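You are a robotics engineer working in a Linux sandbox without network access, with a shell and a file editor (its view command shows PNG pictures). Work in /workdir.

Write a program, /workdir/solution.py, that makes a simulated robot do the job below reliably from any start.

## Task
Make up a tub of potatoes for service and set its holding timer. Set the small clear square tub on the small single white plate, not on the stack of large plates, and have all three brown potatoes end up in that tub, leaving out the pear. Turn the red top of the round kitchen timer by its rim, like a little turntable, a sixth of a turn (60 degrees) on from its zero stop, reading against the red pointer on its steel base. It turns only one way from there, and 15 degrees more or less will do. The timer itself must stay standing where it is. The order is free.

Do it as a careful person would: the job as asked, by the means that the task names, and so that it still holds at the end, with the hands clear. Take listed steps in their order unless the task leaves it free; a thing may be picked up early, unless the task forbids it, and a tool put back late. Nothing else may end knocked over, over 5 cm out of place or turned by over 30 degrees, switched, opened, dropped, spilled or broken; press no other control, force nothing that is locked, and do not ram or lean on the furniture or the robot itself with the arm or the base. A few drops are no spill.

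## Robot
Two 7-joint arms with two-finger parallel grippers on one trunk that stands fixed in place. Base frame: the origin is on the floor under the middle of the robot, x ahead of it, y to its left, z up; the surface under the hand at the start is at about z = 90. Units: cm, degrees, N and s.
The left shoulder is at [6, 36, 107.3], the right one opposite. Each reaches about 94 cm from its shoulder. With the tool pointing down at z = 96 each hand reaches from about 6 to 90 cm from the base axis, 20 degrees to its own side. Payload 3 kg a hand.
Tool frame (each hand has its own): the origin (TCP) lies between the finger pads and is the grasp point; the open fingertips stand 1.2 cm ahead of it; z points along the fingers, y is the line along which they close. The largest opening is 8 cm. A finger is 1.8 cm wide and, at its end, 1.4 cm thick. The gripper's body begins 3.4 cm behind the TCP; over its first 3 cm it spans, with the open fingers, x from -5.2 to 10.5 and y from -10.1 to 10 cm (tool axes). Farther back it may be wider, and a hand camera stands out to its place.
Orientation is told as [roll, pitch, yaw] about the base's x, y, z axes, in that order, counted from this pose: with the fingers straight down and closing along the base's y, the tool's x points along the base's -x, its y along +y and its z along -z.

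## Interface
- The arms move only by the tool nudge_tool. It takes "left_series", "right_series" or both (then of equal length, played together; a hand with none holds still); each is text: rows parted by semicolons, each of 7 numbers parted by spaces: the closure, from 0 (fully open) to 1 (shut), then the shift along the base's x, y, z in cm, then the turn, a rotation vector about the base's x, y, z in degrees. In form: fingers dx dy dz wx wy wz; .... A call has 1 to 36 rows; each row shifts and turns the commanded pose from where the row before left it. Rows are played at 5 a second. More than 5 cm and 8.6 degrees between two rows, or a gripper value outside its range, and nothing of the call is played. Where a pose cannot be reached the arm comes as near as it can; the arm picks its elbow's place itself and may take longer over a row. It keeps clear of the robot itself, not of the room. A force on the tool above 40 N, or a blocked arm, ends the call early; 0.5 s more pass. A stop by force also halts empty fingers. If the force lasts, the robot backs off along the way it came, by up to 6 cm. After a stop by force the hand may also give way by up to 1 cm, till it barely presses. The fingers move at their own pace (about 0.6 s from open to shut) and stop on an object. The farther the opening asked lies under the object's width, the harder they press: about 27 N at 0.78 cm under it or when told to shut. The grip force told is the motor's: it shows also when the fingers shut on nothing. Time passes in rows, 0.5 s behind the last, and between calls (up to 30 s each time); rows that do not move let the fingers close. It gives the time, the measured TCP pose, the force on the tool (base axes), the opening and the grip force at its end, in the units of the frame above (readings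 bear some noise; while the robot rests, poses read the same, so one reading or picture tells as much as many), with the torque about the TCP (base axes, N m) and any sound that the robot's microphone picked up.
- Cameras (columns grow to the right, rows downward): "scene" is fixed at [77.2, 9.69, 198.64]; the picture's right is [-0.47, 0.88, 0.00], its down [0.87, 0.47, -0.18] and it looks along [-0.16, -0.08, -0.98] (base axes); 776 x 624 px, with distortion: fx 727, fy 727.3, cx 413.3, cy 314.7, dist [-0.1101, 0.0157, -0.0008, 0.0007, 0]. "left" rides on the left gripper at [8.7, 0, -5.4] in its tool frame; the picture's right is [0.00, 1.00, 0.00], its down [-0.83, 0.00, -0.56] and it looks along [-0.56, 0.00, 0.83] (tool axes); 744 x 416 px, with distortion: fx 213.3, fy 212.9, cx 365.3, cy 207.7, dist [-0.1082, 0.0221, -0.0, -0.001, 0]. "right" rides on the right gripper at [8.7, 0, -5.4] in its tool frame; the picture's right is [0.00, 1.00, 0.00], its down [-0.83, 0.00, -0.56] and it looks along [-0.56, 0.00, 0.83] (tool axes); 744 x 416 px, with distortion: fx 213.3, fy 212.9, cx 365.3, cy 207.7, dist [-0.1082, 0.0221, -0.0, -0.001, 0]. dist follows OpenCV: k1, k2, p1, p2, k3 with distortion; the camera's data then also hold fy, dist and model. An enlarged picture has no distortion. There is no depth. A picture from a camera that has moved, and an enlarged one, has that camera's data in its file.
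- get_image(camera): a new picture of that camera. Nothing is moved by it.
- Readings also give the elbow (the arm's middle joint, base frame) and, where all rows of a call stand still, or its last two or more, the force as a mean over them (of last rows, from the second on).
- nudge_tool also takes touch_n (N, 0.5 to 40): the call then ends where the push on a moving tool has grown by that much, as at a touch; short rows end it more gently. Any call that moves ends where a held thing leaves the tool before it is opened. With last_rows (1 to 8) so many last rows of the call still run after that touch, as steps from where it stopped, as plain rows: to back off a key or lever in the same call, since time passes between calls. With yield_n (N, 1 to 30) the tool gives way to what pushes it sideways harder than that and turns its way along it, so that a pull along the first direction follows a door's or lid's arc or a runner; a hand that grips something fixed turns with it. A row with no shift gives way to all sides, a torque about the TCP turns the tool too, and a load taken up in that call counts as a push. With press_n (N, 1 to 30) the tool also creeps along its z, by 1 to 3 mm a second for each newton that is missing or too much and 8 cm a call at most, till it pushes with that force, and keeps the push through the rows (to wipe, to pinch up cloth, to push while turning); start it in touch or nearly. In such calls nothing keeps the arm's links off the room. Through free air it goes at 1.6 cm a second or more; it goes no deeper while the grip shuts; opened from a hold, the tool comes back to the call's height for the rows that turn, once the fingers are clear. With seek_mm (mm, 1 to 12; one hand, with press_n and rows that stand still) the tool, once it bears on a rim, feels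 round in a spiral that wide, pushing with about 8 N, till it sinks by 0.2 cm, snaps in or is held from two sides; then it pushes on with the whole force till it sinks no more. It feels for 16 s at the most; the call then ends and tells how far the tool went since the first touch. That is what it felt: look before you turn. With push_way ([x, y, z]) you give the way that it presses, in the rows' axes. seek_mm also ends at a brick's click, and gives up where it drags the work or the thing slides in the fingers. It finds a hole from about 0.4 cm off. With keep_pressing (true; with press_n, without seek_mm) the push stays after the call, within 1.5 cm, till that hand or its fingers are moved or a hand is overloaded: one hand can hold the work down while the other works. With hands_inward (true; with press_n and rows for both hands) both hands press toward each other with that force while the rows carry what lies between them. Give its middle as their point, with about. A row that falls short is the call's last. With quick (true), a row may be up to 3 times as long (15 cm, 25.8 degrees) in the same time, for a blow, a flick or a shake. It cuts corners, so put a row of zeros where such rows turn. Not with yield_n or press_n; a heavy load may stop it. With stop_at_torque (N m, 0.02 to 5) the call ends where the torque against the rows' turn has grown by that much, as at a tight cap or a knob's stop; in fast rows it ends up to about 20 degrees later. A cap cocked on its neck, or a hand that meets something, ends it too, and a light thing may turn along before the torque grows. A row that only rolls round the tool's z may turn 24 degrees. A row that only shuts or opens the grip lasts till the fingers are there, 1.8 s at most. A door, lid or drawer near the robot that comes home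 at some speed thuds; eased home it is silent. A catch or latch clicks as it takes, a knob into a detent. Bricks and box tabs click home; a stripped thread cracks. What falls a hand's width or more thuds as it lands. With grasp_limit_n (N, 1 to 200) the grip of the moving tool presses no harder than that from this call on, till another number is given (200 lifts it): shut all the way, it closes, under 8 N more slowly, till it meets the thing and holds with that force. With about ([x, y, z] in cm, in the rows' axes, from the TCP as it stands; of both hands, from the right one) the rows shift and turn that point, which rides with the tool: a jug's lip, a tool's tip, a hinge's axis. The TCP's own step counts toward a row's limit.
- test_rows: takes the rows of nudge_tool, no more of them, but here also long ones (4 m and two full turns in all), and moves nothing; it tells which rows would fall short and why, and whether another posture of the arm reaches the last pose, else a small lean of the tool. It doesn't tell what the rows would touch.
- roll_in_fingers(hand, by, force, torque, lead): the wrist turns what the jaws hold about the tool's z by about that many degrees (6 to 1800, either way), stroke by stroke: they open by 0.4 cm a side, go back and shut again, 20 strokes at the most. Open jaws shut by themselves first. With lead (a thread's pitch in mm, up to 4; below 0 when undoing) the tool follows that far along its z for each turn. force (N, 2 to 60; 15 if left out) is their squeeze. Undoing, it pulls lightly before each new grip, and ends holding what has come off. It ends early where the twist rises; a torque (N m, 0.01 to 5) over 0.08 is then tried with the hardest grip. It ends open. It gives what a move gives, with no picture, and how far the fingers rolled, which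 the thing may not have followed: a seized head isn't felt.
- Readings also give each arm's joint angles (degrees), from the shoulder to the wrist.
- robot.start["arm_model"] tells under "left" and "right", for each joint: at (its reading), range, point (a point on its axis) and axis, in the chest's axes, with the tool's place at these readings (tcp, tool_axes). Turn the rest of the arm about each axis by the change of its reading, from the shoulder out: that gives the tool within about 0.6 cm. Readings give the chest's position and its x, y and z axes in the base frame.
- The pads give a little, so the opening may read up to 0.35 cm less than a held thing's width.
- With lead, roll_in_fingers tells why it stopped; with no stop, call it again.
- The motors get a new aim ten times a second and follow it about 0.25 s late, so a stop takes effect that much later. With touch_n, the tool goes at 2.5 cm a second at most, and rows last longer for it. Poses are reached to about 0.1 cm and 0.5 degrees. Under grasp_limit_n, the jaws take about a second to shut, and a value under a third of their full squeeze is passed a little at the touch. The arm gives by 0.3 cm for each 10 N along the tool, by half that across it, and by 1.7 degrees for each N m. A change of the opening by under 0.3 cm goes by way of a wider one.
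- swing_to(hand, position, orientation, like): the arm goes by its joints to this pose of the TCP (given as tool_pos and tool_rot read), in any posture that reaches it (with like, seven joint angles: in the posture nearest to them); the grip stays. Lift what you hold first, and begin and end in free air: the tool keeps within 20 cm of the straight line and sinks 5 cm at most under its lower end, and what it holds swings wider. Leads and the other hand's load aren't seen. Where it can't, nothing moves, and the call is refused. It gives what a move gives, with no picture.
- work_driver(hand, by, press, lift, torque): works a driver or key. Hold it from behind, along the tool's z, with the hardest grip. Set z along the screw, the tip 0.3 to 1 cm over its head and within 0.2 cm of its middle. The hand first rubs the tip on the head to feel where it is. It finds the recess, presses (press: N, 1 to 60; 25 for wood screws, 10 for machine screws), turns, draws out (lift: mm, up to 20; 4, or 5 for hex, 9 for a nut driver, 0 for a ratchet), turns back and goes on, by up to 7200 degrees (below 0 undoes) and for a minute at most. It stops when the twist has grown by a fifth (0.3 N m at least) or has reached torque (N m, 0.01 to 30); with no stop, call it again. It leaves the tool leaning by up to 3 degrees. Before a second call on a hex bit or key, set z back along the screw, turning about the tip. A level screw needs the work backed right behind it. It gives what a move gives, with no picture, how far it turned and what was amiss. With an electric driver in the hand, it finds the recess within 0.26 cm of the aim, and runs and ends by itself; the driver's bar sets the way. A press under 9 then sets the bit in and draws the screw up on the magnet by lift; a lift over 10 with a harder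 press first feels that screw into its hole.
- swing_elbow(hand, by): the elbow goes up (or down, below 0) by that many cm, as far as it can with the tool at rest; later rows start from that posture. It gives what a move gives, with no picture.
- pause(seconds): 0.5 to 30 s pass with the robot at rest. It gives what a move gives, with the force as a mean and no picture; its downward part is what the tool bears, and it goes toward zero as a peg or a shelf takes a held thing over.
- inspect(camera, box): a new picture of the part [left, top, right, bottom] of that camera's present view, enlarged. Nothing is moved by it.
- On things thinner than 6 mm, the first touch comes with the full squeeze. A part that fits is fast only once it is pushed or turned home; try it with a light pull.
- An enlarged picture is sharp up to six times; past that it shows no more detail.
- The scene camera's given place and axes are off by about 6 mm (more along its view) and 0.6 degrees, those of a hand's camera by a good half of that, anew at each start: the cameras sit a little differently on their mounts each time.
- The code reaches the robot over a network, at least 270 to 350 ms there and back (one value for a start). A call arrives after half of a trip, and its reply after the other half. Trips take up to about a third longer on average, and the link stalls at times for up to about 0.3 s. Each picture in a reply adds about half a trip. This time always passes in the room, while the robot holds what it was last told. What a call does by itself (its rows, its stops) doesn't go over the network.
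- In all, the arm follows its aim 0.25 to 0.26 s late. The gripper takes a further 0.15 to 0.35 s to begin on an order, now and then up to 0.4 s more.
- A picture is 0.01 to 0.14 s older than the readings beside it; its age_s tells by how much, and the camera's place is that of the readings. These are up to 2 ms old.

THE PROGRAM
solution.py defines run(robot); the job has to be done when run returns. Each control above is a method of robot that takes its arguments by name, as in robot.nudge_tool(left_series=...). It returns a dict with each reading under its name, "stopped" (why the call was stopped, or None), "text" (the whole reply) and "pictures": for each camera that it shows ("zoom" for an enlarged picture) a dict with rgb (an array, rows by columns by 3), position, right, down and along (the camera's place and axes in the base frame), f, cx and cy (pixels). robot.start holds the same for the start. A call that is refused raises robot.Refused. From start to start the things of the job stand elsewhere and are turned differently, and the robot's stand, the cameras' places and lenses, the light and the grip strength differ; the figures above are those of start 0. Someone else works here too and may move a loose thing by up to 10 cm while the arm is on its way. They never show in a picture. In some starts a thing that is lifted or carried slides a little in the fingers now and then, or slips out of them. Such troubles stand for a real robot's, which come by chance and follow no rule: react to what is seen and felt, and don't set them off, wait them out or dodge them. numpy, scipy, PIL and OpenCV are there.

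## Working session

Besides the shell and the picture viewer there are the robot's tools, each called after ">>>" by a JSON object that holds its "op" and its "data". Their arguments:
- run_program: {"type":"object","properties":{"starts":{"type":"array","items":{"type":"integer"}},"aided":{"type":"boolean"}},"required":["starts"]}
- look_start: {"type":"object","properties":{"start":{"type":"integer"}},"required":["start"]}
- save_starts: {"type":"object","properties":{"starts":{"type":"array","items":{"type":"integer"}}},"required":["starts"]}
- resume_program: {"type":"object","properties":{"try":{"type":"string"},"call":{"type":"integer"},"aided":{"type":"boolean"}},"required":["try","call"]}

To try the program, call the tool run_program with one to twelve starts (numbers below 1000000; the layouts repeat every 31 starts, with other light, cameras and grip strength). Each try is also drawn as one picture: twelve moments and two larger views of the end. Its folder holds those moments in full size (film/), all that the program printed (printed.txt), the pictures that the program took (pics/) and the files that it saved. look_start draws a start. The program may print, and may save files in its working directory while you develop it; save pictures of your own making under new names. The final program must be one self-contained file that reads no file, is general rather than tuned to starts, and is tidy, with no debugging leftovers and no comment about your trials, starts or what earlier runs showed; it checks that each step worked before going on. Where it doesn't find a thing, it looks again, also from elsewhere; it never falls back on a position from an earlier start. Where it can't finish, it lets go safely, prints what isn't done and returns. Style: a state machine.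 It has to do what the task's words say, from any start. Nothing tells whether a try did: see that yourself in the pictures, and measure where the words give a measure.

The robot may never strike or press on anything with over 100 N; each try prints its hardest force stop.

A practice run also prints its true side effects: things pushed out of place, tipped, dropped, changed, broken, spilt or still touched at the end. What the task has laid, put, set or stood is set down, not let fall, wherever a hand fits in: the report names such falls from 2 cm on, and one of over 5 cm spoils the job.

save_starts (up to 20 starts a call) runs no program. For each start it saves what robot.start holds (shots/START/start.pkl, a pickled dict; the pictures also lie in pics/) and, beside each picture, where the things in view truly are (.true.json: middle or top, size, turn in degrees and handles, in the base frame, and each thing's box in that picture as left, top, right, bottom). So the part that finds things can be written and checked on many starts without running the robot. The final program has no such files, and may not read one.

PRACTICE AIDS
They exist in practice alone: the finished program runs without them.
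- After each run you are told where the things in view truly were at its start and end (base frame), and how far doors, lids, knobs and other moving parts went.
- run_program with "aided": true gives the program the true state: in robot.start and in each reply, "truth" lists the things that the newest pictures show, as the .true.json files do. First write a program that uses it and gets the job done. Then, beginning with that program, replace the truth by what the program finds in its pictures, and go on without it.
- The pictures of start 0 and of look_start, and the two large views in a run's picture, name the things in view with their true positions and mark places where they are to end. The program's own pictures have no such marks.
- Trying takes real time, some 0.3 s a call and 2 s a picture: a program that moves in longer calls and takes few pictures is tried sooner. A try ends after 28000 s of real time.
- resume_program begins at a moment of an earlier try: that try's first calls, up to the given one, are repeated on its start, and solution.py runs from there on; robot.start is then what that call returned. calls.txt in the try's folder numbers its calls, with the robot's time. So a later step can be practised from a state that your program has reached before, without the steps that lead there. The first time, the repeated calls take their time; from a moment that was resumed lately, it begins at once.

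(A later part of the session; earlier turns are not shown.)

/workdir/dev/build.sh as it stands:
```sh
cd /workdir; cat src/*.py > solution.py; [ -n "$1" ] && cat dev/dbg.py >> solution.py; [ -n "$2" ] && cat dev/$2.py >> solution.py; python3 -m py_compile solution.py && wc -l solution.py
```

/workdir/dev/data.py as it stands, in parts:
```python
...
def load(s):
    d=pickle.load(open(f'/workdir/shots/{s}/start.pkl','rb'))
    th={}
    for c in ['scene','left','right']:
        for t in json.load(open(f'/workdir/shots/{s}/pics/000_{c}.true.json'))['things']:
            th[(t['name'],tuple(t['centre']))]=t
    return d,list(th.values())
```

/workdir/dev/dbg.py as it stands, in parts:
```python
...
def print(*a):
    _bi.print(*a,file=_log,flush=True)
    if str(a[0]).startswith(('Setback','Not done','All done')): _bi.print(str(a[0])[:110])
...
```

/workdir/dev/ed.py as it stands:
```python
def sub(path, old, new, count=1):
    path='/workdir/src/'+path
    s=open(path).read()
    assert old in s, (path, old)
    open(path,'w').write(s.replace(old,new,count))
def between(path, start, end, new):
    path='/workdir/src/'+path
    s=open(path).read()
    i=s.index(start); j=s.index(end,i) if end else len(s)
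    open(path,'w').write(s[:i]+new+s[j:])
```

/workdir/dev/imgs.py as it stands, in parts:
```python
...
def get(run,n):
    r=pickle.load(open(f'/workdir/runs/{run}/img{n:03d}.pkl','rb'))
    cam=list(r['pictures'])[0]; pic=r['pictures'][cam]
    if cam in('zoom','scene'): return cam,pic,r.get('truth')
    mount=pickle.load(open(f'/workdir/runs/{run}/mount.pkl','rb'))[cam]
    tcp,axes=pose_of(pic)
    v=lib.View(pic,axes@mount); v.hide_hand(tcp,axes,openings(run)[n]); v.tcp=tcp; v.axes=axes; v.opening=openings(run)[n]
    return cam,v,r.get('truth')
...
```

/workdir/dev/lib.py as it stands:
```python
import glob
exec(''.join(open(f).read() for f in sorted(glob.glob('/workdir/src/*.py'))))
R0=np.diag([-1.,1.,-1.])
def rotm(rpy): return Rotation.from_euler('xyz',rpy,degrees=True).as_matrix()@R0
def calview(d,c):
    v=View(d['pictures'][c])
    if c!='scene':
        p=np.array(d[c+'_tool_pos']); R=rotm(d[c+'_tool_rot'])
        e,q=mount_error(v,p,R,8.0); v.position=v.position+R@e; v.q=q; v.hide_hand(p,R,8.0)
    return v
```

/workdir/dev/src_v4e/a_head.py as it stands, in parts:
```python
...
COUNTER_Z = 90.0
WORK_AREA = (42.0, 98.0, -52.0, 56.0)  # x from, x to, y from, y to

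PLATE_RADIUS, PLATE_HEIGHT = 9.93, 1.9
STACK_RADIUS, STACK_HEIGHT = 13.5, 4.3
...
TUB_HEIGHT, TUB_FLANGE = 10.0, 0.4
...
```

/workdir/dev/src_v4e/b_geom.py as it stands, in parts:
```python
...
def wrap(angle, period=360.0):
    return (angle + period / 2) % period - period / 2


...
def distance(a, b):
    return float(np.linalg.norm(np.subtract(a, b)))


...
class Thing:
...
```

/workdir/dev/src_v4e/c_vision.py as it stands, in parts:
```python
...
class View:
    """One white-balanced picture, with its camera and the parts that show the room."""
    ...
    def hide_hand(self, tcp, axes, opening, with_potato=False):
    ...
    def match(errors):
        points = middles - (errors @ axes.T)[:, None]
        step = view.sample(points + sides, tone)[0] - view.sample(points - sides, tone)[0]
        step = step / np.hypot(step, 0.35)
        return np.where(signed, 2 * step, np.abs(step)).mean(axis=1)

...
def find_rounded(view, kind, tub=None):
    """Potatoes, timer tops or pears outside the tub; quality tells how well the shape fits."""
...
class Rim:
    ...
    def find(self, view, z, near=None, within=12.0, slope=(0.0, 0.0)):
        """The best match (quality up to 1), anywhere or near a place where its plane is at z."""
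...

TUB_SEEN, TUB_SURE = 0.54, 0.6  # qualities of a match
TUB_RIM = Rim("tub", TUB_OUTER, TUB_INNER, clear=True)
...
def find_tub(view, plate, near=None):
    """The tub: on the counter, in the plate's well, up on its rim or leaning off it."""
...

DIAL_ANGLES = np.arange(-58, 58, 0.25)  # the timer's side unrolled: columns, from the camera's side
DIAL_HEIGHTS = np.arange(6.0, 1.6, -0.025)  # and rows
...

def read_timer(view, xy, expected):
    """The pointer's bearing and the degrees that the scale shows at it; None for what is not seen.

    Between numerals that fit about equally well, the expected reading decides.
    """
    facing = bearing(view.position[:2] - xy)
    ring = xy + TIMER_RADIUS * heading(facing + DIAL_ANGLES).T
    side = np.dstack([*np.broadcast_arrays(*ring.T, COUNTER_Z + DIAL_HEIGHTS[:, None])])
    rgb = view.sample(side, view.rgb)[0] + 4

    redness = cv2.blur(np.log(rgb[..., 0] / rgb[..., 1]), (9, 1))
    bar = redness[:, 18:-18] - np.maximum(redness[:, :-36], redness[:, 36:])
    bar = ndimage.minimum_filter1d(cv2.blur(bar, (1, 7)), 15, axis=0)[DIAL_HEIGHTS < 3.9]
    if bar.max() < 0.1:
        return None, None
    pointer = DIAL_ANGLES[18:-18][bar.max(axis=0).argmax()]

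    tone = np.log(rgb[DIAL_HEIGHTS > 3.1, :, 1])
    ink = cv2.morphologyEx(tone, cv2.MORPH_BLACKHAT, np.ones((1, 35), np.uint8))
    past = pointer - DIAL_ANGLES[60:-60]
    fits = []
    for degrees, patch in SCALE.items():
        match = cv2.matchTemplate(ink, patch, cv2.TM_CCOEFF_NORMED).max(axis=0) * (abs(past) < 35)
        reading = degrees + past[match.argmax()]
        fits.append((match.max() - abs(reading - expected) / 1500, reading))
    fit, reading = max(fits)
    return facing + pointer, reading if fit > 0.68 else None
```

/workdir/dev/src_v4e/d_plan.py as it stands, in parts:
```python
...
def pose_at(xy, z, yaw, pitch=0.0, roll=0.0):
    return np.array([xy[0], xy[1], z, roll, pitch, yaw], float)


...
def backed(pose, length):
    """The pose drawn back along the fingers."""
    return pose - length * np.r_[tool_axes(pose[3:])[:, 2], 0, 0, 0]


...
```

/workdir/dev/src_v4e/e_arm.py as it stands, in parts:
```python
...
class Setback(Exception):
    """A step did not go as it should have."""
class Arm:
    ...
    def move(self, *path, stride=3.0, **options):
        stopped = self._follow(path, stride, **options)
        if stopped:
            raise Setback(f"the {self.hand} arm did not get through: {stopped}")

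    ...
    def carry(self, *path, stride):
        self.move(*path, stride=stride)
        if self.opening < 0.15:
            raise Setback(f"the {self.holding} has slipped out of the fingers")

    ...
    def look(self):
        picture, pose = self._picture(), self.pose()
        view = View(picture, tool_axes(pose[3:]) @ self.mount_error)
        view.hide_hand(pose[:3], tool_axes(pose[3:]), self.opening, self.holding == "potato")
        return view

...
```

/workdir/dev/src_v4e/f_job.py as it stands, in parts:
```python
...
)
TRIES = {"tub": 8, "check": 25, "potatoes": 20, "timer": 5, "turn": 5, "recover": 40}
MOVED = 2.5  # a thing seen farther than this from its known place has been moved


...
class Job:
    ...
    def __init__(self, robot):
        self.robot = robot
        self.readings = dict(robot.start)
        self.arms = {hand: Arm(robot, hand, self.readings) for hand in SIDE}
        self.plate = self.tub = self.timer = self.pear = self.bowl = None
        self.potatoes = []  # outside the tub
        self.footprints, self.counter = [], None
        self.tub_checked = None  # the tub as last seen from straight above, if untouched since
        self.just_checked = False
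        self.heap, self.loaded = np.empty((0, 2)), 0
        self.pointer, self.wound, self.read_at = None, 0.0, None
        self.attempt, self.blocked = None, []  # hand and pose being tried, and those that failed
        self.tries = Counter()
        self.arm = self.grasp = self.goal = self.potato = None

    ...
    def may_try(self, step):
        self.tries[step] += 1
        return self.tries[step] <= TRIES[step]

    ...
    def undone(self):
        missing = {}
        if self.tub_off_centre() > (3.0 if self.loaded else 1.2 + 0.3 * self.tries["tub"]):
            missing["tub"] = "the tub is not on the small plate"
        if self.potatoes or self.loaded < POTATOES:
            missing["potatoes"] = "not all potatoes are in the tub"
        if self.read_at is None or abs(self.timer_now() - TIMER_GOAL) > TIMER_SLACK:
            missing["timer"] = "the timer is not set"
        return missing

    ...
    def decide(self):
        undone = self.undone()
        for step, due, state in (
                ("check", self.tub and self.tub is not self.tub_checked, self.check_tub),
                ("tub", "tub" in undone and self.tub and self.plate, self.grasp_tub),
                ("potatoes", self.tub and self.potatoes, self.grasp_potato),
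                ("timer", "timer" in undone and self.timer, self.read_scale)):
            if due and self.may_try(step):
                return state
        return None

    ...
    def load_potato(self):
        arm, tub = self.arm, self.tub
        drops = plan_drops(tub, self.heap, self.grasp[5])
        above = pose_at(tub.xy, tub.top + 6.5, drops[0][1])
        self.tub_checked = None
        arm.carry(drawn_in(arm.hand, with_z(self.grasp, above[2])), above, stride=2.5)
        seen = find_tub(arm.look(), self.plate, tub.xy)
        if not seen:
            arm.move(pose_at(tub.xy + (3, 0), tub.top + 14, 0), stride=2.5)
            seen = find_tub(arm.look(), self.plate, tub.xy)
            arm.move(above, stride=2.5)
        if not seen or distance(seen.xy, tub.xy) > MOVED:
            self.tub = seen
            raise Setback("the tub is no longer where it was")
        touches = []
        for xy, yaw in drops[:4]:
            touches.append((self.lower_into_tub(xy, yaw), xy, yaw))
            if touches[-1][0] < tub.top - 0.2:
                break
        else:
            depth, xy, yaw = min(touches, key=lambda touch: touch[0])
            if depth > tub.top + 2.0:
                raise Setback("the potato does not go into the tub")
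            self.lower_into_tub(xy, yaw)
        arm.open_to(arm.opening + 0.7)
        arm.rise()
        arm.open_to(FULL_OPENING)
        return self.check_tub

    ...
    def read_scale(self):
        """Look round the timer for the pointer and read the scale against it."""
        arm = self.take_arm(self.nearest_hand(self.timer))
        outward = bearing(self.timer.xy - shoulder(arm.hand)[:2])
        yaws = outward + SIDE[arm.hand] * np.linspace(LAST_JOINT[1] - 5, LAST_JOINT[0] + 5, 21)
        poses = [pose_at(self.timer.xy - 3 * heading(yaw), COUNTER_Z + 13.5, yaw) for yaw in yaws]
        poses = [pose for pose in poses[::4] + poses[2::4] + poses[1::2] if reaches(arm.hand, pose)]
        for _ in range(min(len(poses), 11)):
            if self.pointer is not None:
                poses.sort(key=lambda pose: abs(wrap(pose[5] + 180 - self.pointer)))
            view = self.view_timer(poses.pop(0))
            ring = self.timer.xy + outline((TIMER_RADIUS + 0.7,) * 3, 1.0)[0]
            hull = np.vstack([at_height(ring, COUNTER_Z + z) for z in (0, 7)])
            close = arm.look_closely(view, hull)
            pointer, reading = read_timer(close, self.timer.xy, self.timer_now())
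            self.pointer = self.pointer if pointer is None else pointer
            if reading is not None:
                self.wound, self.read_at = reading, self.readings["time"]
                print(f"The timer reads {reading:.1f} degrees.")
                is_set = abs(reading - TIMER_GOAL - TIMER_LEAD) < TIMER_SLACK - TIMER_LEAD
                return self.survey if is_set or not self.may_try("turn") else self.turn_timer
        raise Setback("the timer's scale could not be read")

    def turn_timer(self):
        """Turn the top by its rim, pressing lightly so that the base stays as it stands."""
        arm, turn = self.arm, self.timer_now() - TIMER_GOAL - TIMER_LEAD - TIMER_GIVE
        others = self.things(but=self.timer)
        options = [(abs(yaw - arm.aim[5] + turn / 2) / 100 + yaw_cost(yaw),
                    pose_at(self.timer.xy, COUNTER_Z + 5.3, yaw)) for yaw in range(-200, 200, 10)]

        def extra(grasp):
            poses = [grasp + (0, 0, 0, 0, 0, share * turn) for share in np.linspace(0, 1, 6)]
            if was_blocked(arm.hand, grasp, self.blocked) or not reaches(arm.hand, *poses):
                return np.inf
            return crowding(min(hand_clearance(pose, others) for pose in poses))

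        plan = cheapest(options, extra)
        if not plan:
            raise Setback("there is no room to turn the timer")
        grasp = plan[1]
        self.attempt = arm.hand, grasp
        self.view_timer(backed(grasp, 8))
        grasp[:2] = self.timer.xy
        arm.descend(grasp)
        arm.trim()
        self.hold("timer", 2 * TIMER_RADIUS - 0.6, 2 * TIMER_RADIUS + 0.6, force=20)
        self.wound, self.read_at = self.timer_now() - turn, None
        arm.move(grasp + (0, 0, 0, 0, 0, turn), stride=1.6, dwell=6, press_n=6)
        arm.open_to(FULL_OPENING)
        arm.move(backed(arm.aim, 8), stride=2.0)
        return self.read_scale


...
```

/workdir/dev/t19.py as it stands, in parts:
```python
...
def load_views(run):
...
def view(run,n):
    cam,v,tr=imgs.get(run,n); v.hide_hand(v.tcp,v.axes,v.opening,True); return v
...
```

```bash
cd /workdir && cat > dev/t20.py <<'E'
"""overhead views with and without the potato mask; false matches on the empty plate"""
import sys,re,glob,os,pickle; sys.path.insert(0,'/workdir/dev')
import numpy as np
import lib,imgs
def views(run):
    st=None; out=[]; placed=False
    for l in open(f'/workdir/runs/{run}/log.txt'):
        if l.startswith('STATE'):
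            st=l.split()[1]; placed|=st=='place_tub'
            g=lambda name: re.search(name+r'\(([^)]*)\)',l)
            p=g('plate') and [float(x) for x in g('plate').group(1).split(',')[:3]]
            t=g('tub') and [float(x) for x in g('tub').group(1).split(',')[:3]]
        m=re.match(r'\s+\[(\d+)\] image (\w+)',l)
        if m: out.append((int(m.group(1)),st,m.group(2),placed,p,t))
    return out
lib.TUB_SEEN=0
for d in sorted(sum((glob.glob(f'/workdir/runs/{a}*') for a in sys.argv[1:]),[])):
    run=os.path.basename(d); s=run[-4:]; vs=views(run)
    p0=next(p for *_,p,t in vs if p); plate=lib.Thing('plate',np.array(p0[:2]),0,91.9)
    for n,st,cam,placed,p,t in [v for v in vs if not v[3] and v[2]=='right'][:2]:
        _,v,_=imgs.get(run,n)
        f=lib.TUB_RIM.find(v,100.6,plate.xy,5.0); g=lib.TUB_RIM.find(v,100.6,plate.xy,1.0)
        s+=f' | empty{n} q{f.quality:.2f} d{lib.distance(f.xy,plate.xy):.1f} y{lib.wrap(f.yaw,90):.0f} ({g.quality:.2f})'
    for n,st,cam,placed,p,t in [v for v in vs if v[3] and v[1]=='check_tub'][:3]:
        _,v,_=imgs.get(run,n); f=lib.find_tub(v,plate,np.array(t[:2]))
        v.hide_hand(v.tcp,v.axes,6.4,True); g=lib.find_tub(v,plate,np.array(t[:2]))
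        s+=f' | {n} q{f.quality:.2f}/{g.quality:.2f} d{lib.distance(f.xy,g.xy):.1f}'
    print(s,flush=True)
E
python3 dev/t20.py 020 021 022
```

```text
3314 | empty4 q0.42 d6.5 y-1 (0.15) | empty7 q0.29 d6.8 y-1 (0.13) | 21 q0.89/0.57 d0.7 | 55 q0.77/0.50 d0.7 | 91 q0.86/0.52 d0.1
3315 | empty4 q0.54 d4.8 y2 (0.20) | empty8 q0.25 d6.8 y0 (0.09) | 23 q0.72/0.73 d0.5 | 57 q0.73/0.65 d0.1 | 91 q0.80/0.75 d0.7
3316 | empty4 q0.42 d6.3 y0 (0.17) | empty7 q0.27 d5.3 y-3 (0.09) | 21 q0.78/0.74 d0.2 | 55 q0.78/0.66 d0.2 | 89 q0.77/0.73 d0.2
3317 | empty4 q0.38 d4.6 y-1 (0.19) | empty7 q0.32 d6.4 y-1 (0.13) | 21 q0.74/0.73 d0.5 | 55 q0.69/0.62 d1.0 | 89 q0.75/0.75 d0.5
3318 | empty4 q0.51 d5.9 y0 (0.33) | empty8 q0.27 d5.9 y-7 (0.08) | 38 q0.78/0.68 d1.1 | 72 q0.79/0.66 d1.1 | 106 q0.79/0.74 d1.5
3319 | empty4 q0.45 d5.8 y-2 (0.09) | empty7 q0.28 d3.9 y8 (0.10) | 21 q0.62/0.68 d1.0 | 40 q0.68/0.70 d0.9 | 74 q0.72/0.74 d0.5
3320 | empty4 q0.39 d5.8 y-1 (0.09) | empty7 q0.27 d4.0 y5 (0.10) | 21 q0.70/0.71 d0.7 | 55 q0.69/0.71 d0.9 | 89 q0.74/0.73 d0.7
3321 | empty4 q0.50 d4.1 y-1 (0.27) | empty8 q0.30 d5.4 y5 (0.15) | 22 q0.75/0.76 d0.5 | 56 q0.67/0.63 d0.4 | 90 q0.72/0.66 d1.0
3322 | empty4 q0.39 d2.5 y-1 (0.35) | empty8 q0.25 d4.5 y4 (0.14) | 22 q0.75/0.63 d0.5 | 56 q0.68/0.50 d0.3 | 90 q0.66/0.54 d0.2
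3323 | empty4 q0.42 d6.2 y9 (0.10) | empty7 q0.34 d5.0 y1 (0.14) | 21 q0.86/0.61 d0.3 | 55 q0.74/0.59 d0.3 | 89 q0.77/0.58 d0.3
3324 | empty4 q0.46 d4.3 y0 (0.11) | empty7 q0.29 d6.6 y-2 (0.11) | 21 q0.78/0.66 d0.6 | 55 q0.73/0.52 d0.3 | 89 q0.67/0.57 d0.4
3325 | empty4 q0.41 d5.5 y-1 (0.12) | empty7 q0.27 d3.7 y10 (0.13) | 21 q0.79/0.83 d0.6 | 55 q0.66/0.54 d0.7 | 89 q0.66/0.58 d0.6
3326 | empty4 q0.36 d4.0 y7 (0.09) | empty7 q0.30 d3.7 y8 (0.15) | 21 q0.72/0.73 d0.6 | 55 q0.66/0.48 d0.7 | 89 q0.66/0.62 d0.3
3327 | empty4 q0.45 d4.8 y-1 (0.16) | empty7 q0.28 d6.2 y-2 (0.08) | 21 q0.75/0.73 d0.7 | 55 q0.69/0.56 d0.4 | 89 q0.66/0.61 d0.3
3328 | empty4 q0.51 d3.9 y-1 (0.24) | empty8 q0.29 d6.5 y11 (0.14) | 22 q0.77/0.82 d0.5 | 56 q0.72/0.62 d0.5 | 90 q0.71/0.68 d0.5
3329 | empty4 q0.46 d5.0 y-0 (0.29) | empty8 q0.29 d5.8 y4 (0.13) | 22 q0.81/0.74 d0.4 | 56 q0.82/0.62 d0.5 | 90 q0.77/0.65 d0.5
3330 | empty4 q0.37 d3.8 y0 (0.28) | empty8 q0.27 d5.6 y-2 (0.09) | 22 q0.69/0.76 d1.5 | 56 q0.78/0.77 d1.1 | 90 q0.76/0.72 d0.3
3331 | empty4 q0.40 d6.2 y2 (0.13) | empty7 q0.29 d5.3 y3 (0.17) | 21 q0.76/0.64 d0.2 | 55 q0.72/0.61 d0.3 | 89 q0.71/0.63 d0.3
3332 | empty4 q0.35 d4.3 y-2 (0.19) | empty7 q0.33 d6.6 y-0 (0.12) | 21 q0.72/0.69 d0.1 | 55 q0.71/0.70 d0.2 | 89 q0.66/0.69 d0.3
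3333 | empty4 q0.31 d4.7 y1 (0.11) | empty7 q0.30 d4.2 y1 (0.18) | 21 q0.81/0.62 d0.6 | 55 q0.78/0.63 d0.5 | 89 q0.77/0.62 d0.2
3334 | empty4 q0.40 d4.4 y-2 (0.13) | empty7 q0.31 d3.7 y9 (0.16) | 23 q0.75/0.54 d0.2 | 60 q0.73/0.60 d0.5 | 97 q0.74/0.65 d0.3
3335 | empty4 q0.35 d6.6 y1 (0.15) | empty7 q0.29 d6.0 y1 (0.14) | 21 q0.83/0.75 d0.1 | 55 q0.84/0.72 d1.5 | 89 q0.85/0.82 d1.6
3336 | empty4 q0.42 d2.9 y0 (0.13) | empty8 q0.24 d5.1 y-2 (0.12) | 22 q0.74/0.67 d0.6 | 56 q0.64/0.49 d0.6 | 90 q0.68/0.57 d0.2
3337 | empty4 q0.31 d4.6 y11 (0.26) | empty7 q0.33 d5.7 y-4 (0.13) | 21 q0.75/0.84 d0.2 | 55 q0.80/0.75 d0.2 | 89 q0.78/0.87 d0.3
3338 | empty4 q0.43 d4.8 y-0 (0.21) | empty7 q0.26 d6.0 y43 (0.06) | 21 q0.77/0.72 d0.6 | 55 q0.78/0.60 d0.6 | 89 q0.74/0.65 d0.6
3339 | empty4 q0.54 d5.7 y1 (0.13) | empty7 q0.27 d4.1 y6 (0.13) | 21 q0.83/0.62 d0.4 | 55 q0.73/0.60 d0.3 | 89 q0.72/0.54 d0.3
3340 | empty4 q0.40 d6.0 y-4 (0.08) | empty7 q0.28 d6.3 y-2 (0.09) | 21 q0.76/0.68 d0.8 | 55 q0.76/0.71 d0.9 | 89 q0.75/0.69 d0.9
3341 | empty4 q0.46 d5.8 y0 (0.13) | empty7 q0.32 d7.1 y0 (0.12) | 38 q0.76/0.54 d0.5 | 80 q0.68/0.59 d1.2 | 102 q0.81/0.59 d0.2
```

```bash
cd /workdir && cat > /tmp/e2.py <<'E'
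import sys; sys.path.insert(0,'/workdir/dev')
from ed import *
V,P,A,J='c_vision.py','d_plan.py','e_arm.py','f_job.py'
sub(V,'TUB_SEEN, TUB_SURE = 0.54, 0.6  # qualities of a match','TUB_FAINT, TUB_SEEN, TUB_SURE = 0.4, 0.54, 0.6  # qualities of a match')
sub(V,'''DIAL_ANGLES = ''','''def tub_stands(view, plate, tub):
    """Whether the tub is still at its known place; there, and so turned, a faint match will do."""
    sight = find_tub(view, plate, tub.xy)
    if sight:
        return distance(sight.xy, tub.xy) < MOVED
    sight = TUB_RIM.find(view, tub.top - TUB_FLANGE, tub.xy, 1.0, tub.slope)
    return sight.quality > TUB_FAINT and abs(wrap(sight.yaw - tub.yaw, 90)) < 8


DIAL_ANGLES = ''')
sub(J,'''MOVED = 2.5  # a thing seen farther than this from its known place has been moved
''','')
sub('a_head.py','''y from, y to
''','''y from, y to
MOVED = 2.5  # a thing seen farther than this from its known place has been moved
''')
sub(J,'"tub": 8, "check": 25, ','"tub": 8, "check": 25, "doubt": 3, ')
between(J,'''        seen = find_tub(arm.look(), self.plate, tub.xy)
        if not seen:''','''        touches = []''','''        if not tub_stands(arm.look(), self.plate, tub):
            arm.carry(pose_at(tub.xy + (3, 0), tub.top + 14, 0), stride=2.5)
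            if not tub_stands(arm.look(), self.plate, tub) and self.may_try("doubt"):
                raise Setback("the tub is not seen under the hand")
            arm.carry(above, stride=2.5)
''')
E
python3 /tmp/e2.py && bash dev/build.sh dbg && awk 'length>100{print FILENAME":"FNR": "$0}' src/*.py
cat > dev/t21.py <<'E'
import sys,glob,os; sys.path.insert(0,'/workdir/dev')
import numpy as np,lib,t19
from dataclasses import replace
for run in ('022_start3341','022_start3334','021_start3327','020_start3314'):
    vs=t19.load_views(run)
    print(run,'true',''.join('yn'[not lib.tub_stands(t19.view(run,n),p,t)] for n,k,p,t in vs))
    for sh in ((3.5,0),(0,3.5),(-4,-3),(7,2)):
        print('   believed off by',sh,''.join('yn'[not lib.tub_stands(t19.view(run,n),p,replace(t,xy=t.xy+sh))] for n,k,p,t in vs[:8]))
E
python3 dev/t21.py
```

```text
1486 solution.py
022_start3341 true yyyyyyyyyyyyyyyyyyyyyyyyyyyyyyyyyy
   believed off by (3.5, 0) nnnnnnnn
   believed off by (0, 3.5) nnnnnnnn
   believed off by (-4, -3) nnnnnnnn
   believed off by (7, 2) nnnnnnnn
022_start3334 true yyyyyy
   believed off by (3.5, 0) nnnnnn
   believed off by (0, 3.5) nnnnnn
   believed off by (-4, -3) nnnnnn
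   believed off by (7, 2) nnnnnn
021_start3327 true yyy
   believed off by (3.5, 0) nnn
   believed off by (0, 3.5) nnn
   believed off by (-4, -3) nnn
   believed off by (7, 2) nnn
020_start3314 true yyy
   believed off by (3.5, 0) nnn
   believed off by (0, 3.5) nnn
   believed off by (-4, -3) nnn
   believed off by (7, 2) nnn
```

```bash
cd /workdir && cat > dev/t22.py <<'E'
"""timer reader: fit of every close view"""
import sys,re,glob,os,pickle; sys.path.insert(0,'/workdir/dev')
import numpy as np,lib,imgs,inspect
src=open('/workdir/src/c_vision.py').read(); src=src[src.index('def read_timer'):].replace('reading if fit > 0.68 else None','(reading,fit,bar.max(),pointer)')
exec(src,lib.__dict__)
for d in sorted(sum((glob.glob(f'/workdir/runs/{a}*') for a in sys.argv[1:]),[])):
    run=os.path.basename(d); s=run[-4:]; st=None; exp=-60
    mount=pickle.load(open(d+'/mount.pkl','rb'))
    for l in open(d+'/log.txt'):
        if l.startswith('STATE'):
            st=l.split()[1]
            if st=='read_scale': s+=' ||'; exp+=60; txy=np.array([float(x) for x in re.search(r'timer\(([^)]*)',l).group(1).split(',')[:2]])
        m=re.match(r'\s+\[(\d+)\] image (\w+)',l)
        if m and st=='read_scale':
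            n=int(m.group(1)); cam,v,_=imgs.get(run,n)
            t=min(lib.find_rounded(v,'timer'),key=lambda t:lib.distance(t.xy,txy))
            pic=imgs.get(run,n+1)[1]
            p,r=lib.read_timer(lib.View(pic,v.axes@mount[cam]),t.xy,exp)
            s+=' -' if p is None else f' {r[0]:.0f}(f{r[1]:.2f} b{r[2]:.2f} @{r[3]:.0f})'
    print(s,flush=True)
E
python3 dev/t22.py 019 020 021 022
```

```text
3313 || - - - - 0(f0.89 b0.72 @-10) || 62(f0.88 b0.50 @2)
3314 || -0(f0.93 b1.12 @-7) || 61(f0.89 b1.10 @4)
3315 || - - -30(f0.52 b0.50 @-49) 0(f0.92 b0.62 @6) || 60(f0.90 b0.69 @4)
3316 || -0(f0.91 b1.06 @13) || 62(f0.88 b1.10 @12)
3317 || - - - - 0(f0.89 b0.48 @-11) || 64(f0.88 b0.60 @6)
3318 || - 0(f0.92 b1.04 @-26) || 64(f0.88 b1.11 @2)
3319 || - - - - -33(f0.50 b0.21 @-46) 0(f0.92 b0.64 @3) || 60(f0.89 b0.57 @-2)
3320 || - - - 0(f0.93 b0.69 @-4) || 63(f0.91 b0.71 @-6)
3321 || - - - - -30(f0.51 b0.11 @-52) -0(f0.86 b0.64 @7) || 62(f0.85 b0.73 @2)
3322 || - - - - 0(f0.88 b0.42 @-25) || 63(f0.86 b0.47 @2)
3323 || - - - 0(f0.92 b0.78 @-14) || 60(f0.90 b0.67 @-2)
3324 || 27(f0.51 b0.65 @52) 0(f0.90 b0.59 @-16) || 61(f0.86 b0.67 @-18)
3325 || - - - 0(f0.90 b0.76 @-28) || 58(f0.91 b0.65 @-5)
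3326 || - - - - -0(f0.91 b0.65 @-0) || 63(f0.88 b0.78 @-2)
3327 || -0(f0.88 b1.16 @-29) || 63(f0.85 b1.29 @-1)
3328 || 0(f0.84 b0.93 @34) || 62(f0.86 b1.00 @30)
3329 || - - - 0(f0.92 b0.73 @-6) || 61(f0.91 b0.70 @-10)
3330 || - -30(f0.53 b0.79 @-51) 0(f0.89 b0.92 @7) || 60(f0.89 b0.95 @3)
3331 || - - - -30(f0.49 b0.64 @-50) -0(f0.89 b0.58 @-4) || 63(f0.86 b0.70 @-5)
3332 || - - - 0(f0.92 b0.78 @-2) || 63(f0.91 b0.81 @-2)
3333 || - - - - 0(f0.78 b0.54 @-8) || 61(f0.82 b0.49 @1)
3334 || - - 0(f0.89 b0.89 @-34) || 59(f0.90 b0.79 @-11)
3335 || - - 0(f0.87 b0.87 @-40) || 60(f0.87 b0.79 @-0)
3336 || - - 0(f0.89 b0.93 @-39) || 61(f0.92 b0.77 @1)
3337 || - - - - 0(f0.92 b0.62 @-5) || 61(f0.90 b0.58 @-9)
3338 || - 0(f0.90 b1.63 @-6) || 60(f0.86 b1.57 @-11)
3339 || - - - - 0(f0.89 b0.56 @-13) || 60(f0.85 b0.51 @-4)
3340 || 0(f0.89 b1.18 @-7) || 61(f0.87 b1.20 @2)
3341 || - - - - -32(f0.51 b0.22 @-49) 0(f0.91 b0.81 @-2) || 60(f0.90 b0.54 @-10)
```

```bash
cd /workdir && cat > /tmp/e3.py <<'E'
import sys; sys.path.insert(0,'/workdir/dev')
from ed import *
V,P,A,J='c_vision.py','d_plan.py','e_arm.py','f_job.py'
sub(J,'''        self.pointer, self.wound, self.read_at = None, 0.0, None
''','''        self.pointer, self.wound, self.read_at = None, 0.0, None
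        self.legible = False  # whether the timer's scale has ever been read
''')
sub(J,'''"the timer is not set"''','''"the timer is not seen to be set"''')
sub(J,'''                ("timer", "timer" in undone and self.timer, self.read_scale)):''',
'''                ("timer", "timer" in undone and self.timer and (self.legible or not self.wound),
                 self.read_scale)):''')
sub(J,'''        """Look round the timer for the pointer and read the scale against it."""''',
'''        """Look round the timer for the pointer and read the scale against it.

        A timer that cannot be read from any side gets one turn from its zero stop.
        """''')
sub(J,'''                self.wound, self.read_at = reading, self.readings["time"]
''','''                self.wound, self.read_at, self.legible = reading, self.readings["time"], True
''')
sub(J,'''        raise Setback("the timer's scale could not be read")
''','''        if self.legible:
            raise Setback("the timer's scale could not be read")
        return self.turn_timer
''')
sub(J,'''        arm.move(backed(arm.aim, 8), stride=2.0)
        return self.read_scale''','''        arm.move(backed(arm.aim, 8), stride=2.0)
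        return self.read_scale if self.legible else self.survey''')
E
python3 /tmp/e3.py && cat > dev/blind.py <<'E'


def read_timer(view, xy, expected): return None, None
E
bash dev/build.sh dbg blind; awk 'length>100{print FILENAME":"FNR": "$0}' src/*.py; grep -n -B3 -A2 "STATE read_scale" runs/022_start3340/log.txt | cut -c1-100 | head -12; sed -n 125,132p runs/022_start3340/calls.txt | cut -c1-100
```

```text
1496 solution.py
197-   cpu 1.3
198-STATE decide | loaded 3 heap 120 | plate(69.3,-26.4,0,q0.83) tub(69.3,-26.4,0,q0.73) timer(60.5,
199-   cpu 0.0
200:STATE read_scale | loaded 3 heap 120 | plate(69.3,-26.4,0,q0.83) tub(69.3,-26.4,0,q0.73) timer(6
201-   [128] t311.0 r [54.02, -40.25, 118.15] [0.2, -0.3, -0.2] F[0.2, -0.7, 0.0] T[-0.01, -0.02, 0.
202-   [129] t314.2 l [59.63, 6.17, 108.11] [0.2, 0.0, 73.8] F[-0.2, -0.3, 0.3] T[-0.01, -0.02, 0.03
--
216-   [141] t341.9 l [60.91, 8.84, 95.42] [0.2, 0.0, 4.2] F[0.4, 0.2, 0.9] T[0.02, -0.01, -0.01] w8
217-   [142] t344.0 l [60.86, 8.96, 102.97] [0.2, 0.0, 4.2] F[-0.3, 0.4, 0.6] T[0.0, 0.0, 0.0] w8.0 
218-   cpu 0.7
219:STATE read_scale | loaded 3 heap 120 | plate(69.3,-26.4,0,q0.83) tub(69.3,-26.4,0,q0.73) timer(6
220-   [143] t345.4 l [60.82, 8.9, 107.78] [0.2, 0.0, 4.1] F[0.2, -0.7, -0.7] T[0.01, -0.02, 0.01] w
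125 306.3 s nudge_tool
126 306.6 s get_image
127 307.3 s get_image
128 311.0 s nudge_tool
129 314.2 s nudge_tool
130 317.2 s nudge_tool
131 317.5 s get_image
132 318.6 s inspect
```

>>> {"op": "resume_program", "data": {"try": "022_start3340", "call": 127}}

```text
start 3340: the program ran to its end; ended at 523 s after 110 calls; force stops 0; side effects: none; picture: runs/023_start3340/film.png
truly, at the start (base frame, cm): clear tub middle [71.0, -7.0, 95.0], turned 180.0 degrees; side plate middle [69.0, -26.0, 91.0], turned 180.0 degrees; potato middle [76.4, 15.1, 92.6], turned 48.0 degrees; potato middle [62.7, 23.8, 92.6], turned -73.0 degrees; potato middle [77.0, 27.0, 92.6], turned 180.0 degrees; dial middle [60.7, 9.0, 94.8], turned to 0.0 degrees (shut 0.0, open 355.0); pear middle [65.0, 37.0, 94.9], turned 180.0 degrees; kitchen timer middle [60.7, 9.0, 91.7], turned -25.0 degrees
truly, at the end (base frame, cm): clear tub middle [69.2, -26.3, 96.2], turned 180.0 degrees; side plate middle [69.0, -26.2, 91.0], turned -178.0 degrees; potato middle [66.7, -27.8, 94.2], turned -44.0 degrees; potato middle [71.9, -24.1, 94.3], turned -38.0 degrees; potato middle [68.9, -26.6, 98.9], turned 132.0 degrees; dial middle [60.4, 8.9, 94.8], turned to 59.9 degrees (shut 0.0, open 355.0); pear middle [65.0, 37.0, 94.9], turned 180.0 degrees; kitchen timer middle [60.4, 8.9, 91.7], turned -28.0 degrees; washing up bowl middle [99.0, -19.0, 97.5], turned -90.0 degrees
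truly, parts that move: dial turns from 0 (shut) to 355 (open) degrees: 0 at the start, 0 to 63.1 on the way, 59.9 at the end; left clean ware counter sliding door slides from 0 (shut) to 590 (open) mm: 0 at the start, 0 to 0 on the way, 0 at the end
Not done: not all potatoes are in the tub; the timer is not seen to be set
```

```bash
cd /workdir && python3 - <<'E'
import sys; sys.path.insert(0,'/workdir/dev')
from ed import *
sub('f_job.py','"not all potatoes are in the tub"','"not all potatoes are seen to be in the tub"')
E
bash dev/build.sh dbg; grep -c "return None, None$" solution.py; tail -3 solution.py; cp -r src dev/src_v4f
```

```text
1493 solution.py
1
            return g
        setattr(job,name,wrapm(getattr(job,name)))
    job.run()
```

>>> {"op": "run_program", "data": {"starts": [3341,3342,3343,3344,3345,3346,3347,3348,3349,3350]}}

```text
start 3341: the program ran to its end; ended at 464 s after 188 calls; force stops 0; side effects: none; picture: runs/024_start3341/film.png
truly, at the start (base frame, cm): clear tub middle [68.0, -0.3, 95.0], turned -179.0 degrees; side plate middle [69.0, -21.0, 91.0], turned 180.0 degrees; potato middle [73.2, 16.8, 92.6], turned 78.0 degrees; potato middle [63.0, 30.0, 92.6], turned 180.0 degrees; potato middle [77.0, 32.0, 92.6], turned 180.0 degrees; dial middle [60.6, 20.8, 94.8], turned to 0.0 degrees (shut 0.0, open 355.0); kitchen timer middle [60.6, 20.8, 91.7], turned 76.0 degrees; pear middle [65.0, 42.0, 94.9], turned 180.0 degrees
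truly, at the end (base frame, cm): clear tub middle [68.9, -21.4, 96.2], turned 177.0 degrees; side plate middle [69.0, -21.1, 91.0], turned 179.0 degrees; potato middle [66.8, -22.8, 94.3], turned -45.0 degrees; potato middle [66.9, -20.3, 98.6], turned 134.0 degrees; potato middle [71.9, -19.5, 95.1], turned 116.0 degrees; dial middle [60.4, 20.8, 94.8], turned to 60.6 degrees (shut 0.0, open 355.0); kitchen timer middle [60.4, 20.8, 91.7], turned 73.0 degrees; pear middle [65.0, 42.0, 94.9], turned 180.0 degrees; drying cloth middle [73.9, -48.1, 90.3]
truly, parts that move: dial turns from 0 (shut) to 355 (open) degrees: 0 at the start, 0 to 63.4 on the way, 60.6 at the end; left clean ware counter sliding door slides from 0 (shut) to 590 (open) mm: 0 at the start, 0 to 0 on the way, 0 at the end
All done.

start 3342: the program ran to its end; ended at 419 s after 170 calls; force stops 0; side effects: none; picture: runs/024_start3342/film.png
truly, at the start (base frame, cm): clear tub middle [63.4, -4.0, 95.0], turned -17.0 degrees; side plate middle [69.0, -26.0, 91.0], turned 180.0 degrees; potato middle [75.3, 13.3, 92.6], turned -50.0 degrees; potato middle [63.0, 25.0, 92.6], turned 180.0 degrees; potato middle [75.2, 27.7, 92.6], turned -129.0 degrees; dial middle [63.1, 14.0, 94.8], turned to 0.0 degrees (shut 0.0, open 355.0); pear middle [65.0, 37.0, 94.9], turned 180.0 degrees; kitchen timer middle [63.1, 14.0, 91.7], turned -106.0 degrees; tumbler middle [95.8, -19.9, 155.6], turned -76.0 degrees
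truly, at the end (base frame, cm): clear tub middle [69.2, -26.1, 96.2], turned -7.0 degrees; side plate middle [69.1, -26.0, 91.0], turned 180.0 degrees; potato middle [66.5, -27.4, 94.2], turned -46.0 degrees; potato middle [68.0, -26.5, 98.6], turned 130.0 degrees; potato middle [72.4, -24.8, 94.5], turned 113.0 degrees; dial middle [63.2, 13.8, 94.8], turned to 58.0 degrees (shut 0.0, open 355.0); kitchen timer middle [63.2, 13.8, 91.7], turned -112.0 degrees; pear middle [65.0, 37.0, 94.9], turned 180.0 degrees
truly, parts that move: dial turns from 0 (shut) to 355 (open) degrees: 0 at the start, 0 to 60 on the way, 58 at the end; left clean ware counter sliding door slides from 0 (shut) to 590 (open) mm: 0 at the start, 0 to 0 on the way, 0 at the end
All done.

start 3343: the program ran to its end; ended at 351 s after 153 calls; force stops 0; side effects: none; picture: runs/024_start3343/film.png
truly, at the start (base frame, cm): clear tub middle [65.6, -4.9, 95.0], turned 11.0 degrees; side plate middle [64.0, -26.0, 91.0], turned 180.0 degrees; potato middle [65.5, 10.9, 92.6], turned -3.0 degrees; potato middle [60.3, 24.7, 92.6], turned 170.0 degrees; potato middle [72.0, 27.0, 92.6], turned 180.0 degrees; dial middle [54.1, 10.9, 94.8], turned to 0.0 degrees (shut 0.0, open 355.0); pear middle [60.0, 37.0, 94.9], turned 180.0 degrees; kitchen timer middle [54.1, 10.9, 91.7], turned 128.0 degrees; drying cloth middle [68.9, -53.1, 90.3]; washing up bowl middle [94.0, -19.0, 97.5], turned -90.0 degrees
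truly, at the end (base frame, cm): clear tub middle [64.3, -25.9, 96.2], turned -4.0 degrees; side plate middle [64.0, -26.0, 91.0], turned -180.0 degrees; potato middle [62.2, -27.1, 94.2], turned -46.0 degrees; potato middle [63.1, -25.9, 98.7], turned 139.0 degrees; potato middle [67.3, -23.9, 94.6], turned 136.0 degrees; dial middle [54.0, 10.8, 94.8], turned to 61.4 degrees (shut 0.0, open 355.0); pear middle [60.0, 37.0, 94.9], turned 180.0 degrees; kitchen timer middle [54.0, 10.8, 91.7], turned 126.0 degrees; washing up bowl middle [94.0, -19.0, 97.5], turned -90.0 degrees
truly, parts that move: dial turns from 0 (shut) to 355 (open) degrees: 0 at the start, 0 to 63.7 on the way, 61.4 at the end; left clean ware counter sliding door slides from 0 (shut) to 590 (open) mm: 0 at the start, 0 to 0 on the way, 0 at the end
All done.

start 3344: the program ran to its end; ended at 432 s after 178 calls; force stops 0; side effects: none; picture: runs/024_start3344/film.png
truly, at the start (base frame, cm): clear tub middle [76.0, -2.0, 95.0], turned 180.0 degrees; side plate middle [74.0, -21.0, 91.0], turned 180.0 degrees; potato middle [80.0, 18.1, 92.6], turned -27.0 degrees; potato middle [67.7, 28.5, 92.6], turned -69.0 degrees; potato middle [82.0, 32.0, 92.6], turned 180.0 degrees; dial middle [68.0, 12.3, 94.8], turned to 0.0 degrees (shut 0.0, open 355.0); pear middle [70.0, 42.0, 94.9], turned 180.0 degrees
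truly, at the end (base frame, cm): clear tub middle [73.4, -21.2, 96.2], turned -176.0 degrees; side plate middle [73.8, -21.0, 91.0], turned -179.0 degrees; potato middle [72.2, -23.7, 94.3], turned -6.0 degrees; potato middle [75.7, -18.4, 95.9], turned -16.0 degrees; potato middle [71.7, -22.1, 99.2], turned 143.0 degrees; dial middle [68.0, 12.2, 94.8], turned to 62.1 degrees (shut 0.0, open 355.0); kitchen timer middle [68.0, 12.2, 91.7], turned 107.0 degrees; pear middle [70.0, 42.0, 94.9], turned 180.0 degrees
truly, parts that move: dial turns from 0 (shut) to 355 (open) degrees: 0 at the start, 0 to 64.4 on the way, 62.1 at the end; left clean ware counter sliding door slides from 0 (shut) to 590 (open) mm: 0 at the start, 0 to 0 on the way, 0 at the end
All done.

start 3345: the program ran to its end; ended at 364 s after 154 calls; force stops 0; side effects: none; picture: runs/024_start3345/film.png
truly, at the start (base frame, cm): clear tub middle [76.0, -2.0, 95.0], turned 180.0 degrees; side plate middle [74.0, -21.0, 91.0], turned 180.0 degrees; potato middle [78.8, 15.7, 92.6], turned 151.0 degrees; potato middle [66.8, 30.0, 92.6], turned -13.0 degrees; potato middle [82.0, 32.0, 92.6], turned 180.0 degrees; dial middle [66.3, 12.1, 94.8], turned to 0.0 degrees (shut 0.0, open 355.0); pear middle [70.0, 42.0, 94.9], turned 180.0 degrees; kitchen timer middle [66.3, 12.1, 91.7], turned -20.0 degrees
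truly, at the end (base frame, cm): clear tub middle [73.9, -21.4, 96.2], turned 178.0 degrees; side plate middle [74.0, -21.2, 91.0], turned 179.0 degrees; potato middle [71.4, -23.1, 94.3], turned 134.0 degrees; potato middle [75.8, -18.4, 94.8], turned -14.0 degrees; potato middle [77.6, -24.4, 96.1], turned 179.0 degrees; dial middle [66.4, 11.9, 94.8], turned to 59.0 degrees (shut 0.0, open 355.0); kitchen timer middle [66.4, 11.9, 91.7], turned -24.0 degrees; pear middle [70.0, 42.0, 94.9], turned 180.0 degrees
truly, parts that move: dial turns from 0 (shut) to 355 (open) degrees: 0 at the start, 0 to 61.1 on the way, 59 at the end; left clean ware counter sliding door slides from 0 (shut) to 590 (open) mm: 0 at the start, 0 to 0 on the way, 0 at the end
All done.

start 3346: the program ran to its end; ended at 406 s after 169 calls; force stops 0; side effects: none; picture: runs/024_start3346/film.png
truly, at the start (base frame, cm): clear tub middle [65.7, -11.1, 95.0], turned 176.0 degrees; side plate middle [69.0, -31.0, 91.0], turned 180.0 degrees; potato middle [77.1, 12.7, 92.6], turned -1.0 degrees; potato middle [63.0, 20.0, 92.6], turned 180.0 degrees; potato middle [77.0, 22.0, 92.6], turned 180.0 degrees; dial middle [56.6, 10.7, 94.8], turned to 0.0 degrees (shut 0.0, open 355.0); kitchen timer middle [56.6, 10.7, 91.7], turned 178.0 degrees; pear middle [65.0, 32.0, 94.9], turned 180.0 degrees
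truly, at the end (base frame, cm): clear tub middle [68.6, -31.0, 96.2], turned -179.0 degrees; side plate middle [68.9, -31.0, 91.0], turned 180.0 degrees; potato middle [70.9, -32.8, 94.2], turned 50.0 degrees; potato middle [68.8, -32.1, 98.6], turned -122.0 degrees; potato middle [65.9, -29.2, 94.5], turned -131.0 degrees; dial middle [56.5, 10.6, 94.8], turned to 63.2 degrees (shut 0.0, open 355.0); pear middle [65.0, 32.0, 94.9], turned 180.0 degrees; kitchen timer middle [56.5, 10.6, 91.7], turned 177.0 degrees
truly, parts that move: dial turns from 0 (shut) to 355 (open) degrees: 0 at the start, 0 to 65.5 on the way, 63.2 at the end; left clean ware counter sliding door slides from 0 (shut) to 590 (open) mm: 0 at the start, 0 to 0 on the way, 0 at the end
All done.

start 3347: the program ran to its end; ended at 364 s after 154 calls; force stops 0; side effects: none; picture: runs/024_start3347/film.png
truly, at the start (base frame, cm): clear tub middle [68.6, -5.3, 95.0], turned -86.0 degrees; side plate middle [69.0, -26.0, 91.0], turned 180.0 degrees; potato middle [75.1, 15.6, 92.6], turned -3.0 degrees; potato middle [65.6, 25.1, 92.6], turned 178.0 degrees; potato middle [77.0, 27.0, 92.6], turned 180.0 degrees; dial middle [57.0, 16.5, 94.8], turned to 0.0 degrees (shut 0.0, open 355.0); pear middle [65.0, 37.0, 94.9], turned 180.0 degrees; kitchen timer middle [57.0, 16.5, 91.7], turned 4.0 degrees
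truly, at the end (base frame, cm): clear tub middle [69.6, -26.1, 96.0], turned -90.0 degrees; side plate middle [69.6, -25.7, 91.0], turned -177.0 degrees; potato middle [67.8, -27.6, 94.1], turned -43.0 degrees; potato middle [69.1, -26.5, 98.6], turned 148.0 degrees; potato middle [71.7, -23.3, 94.2], turned 140.0 degrees; dial middle [57.2, 16.3, 94.8], turned to 58.8 degrees (shut 0.0, open 355.0); kitchen timer middle [57.2, 16.3, 91.7], turned -1.0 degrees; pear middle [65.0, 37.0, 94.9], turned 180.0 degrees
truly, parts that move: dial turns from 0 (shut) to 355 (open) degrees: 0 at the start, 0 to 61.1 on the way, 58.8 at the end; left clean ware counter sliding door slides from 0 (shut) to 590 (open) mm: 0 at the start, 0 to 0 on the way, 0 at the end
All done.

start 3348: the program ran to its end; ended at 403 s after 173 calls; force stops 0; side effects: none; picture: runs/024_start3348/film.png
truly, at the start (base frame, cm): clear tub middle [67.3, -3.1, 95.0], turned -1.0 degrees; side plate middle [69.0, -26.0, 91.0], turned 180.0 degrees; potato middle [71.2, 11.8, 92.6], turned -90.0 degrees; potato middle [63.0, 25.0, 92.6], turned 180.0 degrees; potato middle [75.7, 27.7, 92.6], turned -113.0 degrees; dial middle [57.3, 12.0, 94.8], turned to 0.0 degrees (shut 0.0, open 355.0); pear middle [65.0, 37.0, 94.9], turned 180.0 degrees; kitchen timer middle [57.3, 12.0, 91.7], turned 105.0 degrees
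truly, at the end (base frame, cm): clear tub middle [68.9, -26.2, 96.2], turned 1.0 degrees; side plate middle [69.0, -26.0, 91.0], turned 180.0 degrees; potato middle [70.9, -28.0, 94.2], turned 51.0 degrees; potato middle [68.6, -28.4, 98.5], turned -124.0 degrees; potato middle [66.2, -24.4, 94.9], turned -138.0 degrees; dial middle [57.1, 11.9, 94.8], turned to 63.3 degrees (shut 0.0, open 355.0); kitchen timer middle [57.1, 11.9, 91.7], turned 105.0 degrees; pear middle [65.0, 37.0, 94.9], turned 180.0 degrees
truly, parts that move: dial turns from 0 (shut) to 355 (open) degrees: 0 at the start, 0 to 65.7 on the way, 63.3 at the end; left clean ware counter sliding door slides from 0 (shut) to 590 (open) mm: 0 at the start, 0 to 0 on the way, 0 at the end
All done.

start 3349: the program ran to its end; ended at 407 s after 163 calls; force stops 0; side effects: none; picture: runs/024_start3349/film.png
truly, at the start (base frame, cm): clear tub middle [61.1, 0.5, 95.0], turned -92.0 degrees; side plate middle [64.0, -21.0, 91.0], turned 180.0 degrees; potato middle [73.2, 15.5, 92.6], turned 89.0 degrees; potato middle [55.7, 29.8, 92.6], turned -119.0 degrees; potato middle [72.0, 32.0, 92.6], turned 180.0 degrees; dial middle [64.9, 17.2, 94.8], turned to 0.0 degrees (shut 0.0, open 355.0); pear middle [60.0, 42.0, 94.9], turned 180.0 degrees; kitchen timer middle [64.9, 17.2, 91.7], turned -90.0 degrees
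truly, at the end (base frame, cm): clear tub middle [64.3, -21.2, 96.2], turned -92.0 degrees; side plate middle [64.0, -21.1, 91.0], turned -179.0 degrees; potato middle [65.4, -20.7, 99.0], turned -145.0 degrees; potato middle [65.5, -23.6, 94.2], turned -135.0 degrees; potato middle [62.6, -18.3, 94.5], turned -144.0 degrees; dial middle [65.0, 17.1, 94.8], turned to 61.3 degrees (shut 0.0, open 355.0); kitchen timer middle [65.0, 17.1, 91.7], turned -92.0 degrees; pear middle [60.0, 42.0, 94.9], turned 180.0 degrees; drying cloth middle [68.9, -48.1, 90.3]; washing up bowl middle [94.0, -14.0, 97.5], turned -90.0 degrees
truly, parts that move: dial turns from 0 (shut) to 355 (open) degrees: 0 at the start, 0 to 63.3 on the way, 61.3 at the end; left clean ware counter sliding door slides from 0 (shut) to 590 (open) mm: 0 at the start, 0 to 0 on the way, 0 at the end
All done.

start 3350: the program ran to its end; ended at 413 s after 177 calls; force stops 0; side effects: none; picture: runs/024_start3350/film.png
truly, at the start (base frame, cm): clear tub middle [71.0, -7.0, 95.0], turned -180.0 degrees; side plate middle [69.0, -26.0, 91.0], turned -180.0 degrees; potato middle [68.4, 10.9, 92.6], turned 104.0 degrees; potato middle [65.6, 24.6, 92.6], turned -149.0 degrees; potato middle [77.0, 27.0, 92.6], turned -180.0 degrees; dial middle [56.6, 14.1, 94.8], turned to 0.0 degrees (shut 0.0, open 355.0); kitchen timer middle [56.6, 14.1, 91.7], turned 75.0 degrees; pear middle [65.0, 37.0, 94.9], turned 180.0 degrees
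truly, at the end (base frame, cm): clear tub middle [69.0, -26.0, 96.2], turned 179.0 degrees; side plate middle [69.1, -26.1, 91.0], turned 179.0 degrees; potato middle [70.8, -27.7, 94.2], turned -128.0 degrees; potato middle [67.4, -28.6, 98.5], turned -143.0 degrees; potato middle [66.5, -23.9, 94.9], turned -152.0 degrees; dial middle [56.6, 14.0, 94.8], turned to 60.8 degrees (shut 0.0, open 355.0); kitchen timer middle [56.6, 14.0, 91.7], turned 72.0 degrees; pear middle [65.0, 37.0, 94.9], turned 180.0 degrees
truly, parts that move: dial turns from 0 (shut) to 355 (open) degrees: 0 at the start, 0 to 63.4 on the way, 60.8 at the end; left clean ware counter sliding door slides from 0 (shut) to 590 (open) mm: 0 at the start, 0 to 0 on the way, 0 at the end
All done.
```

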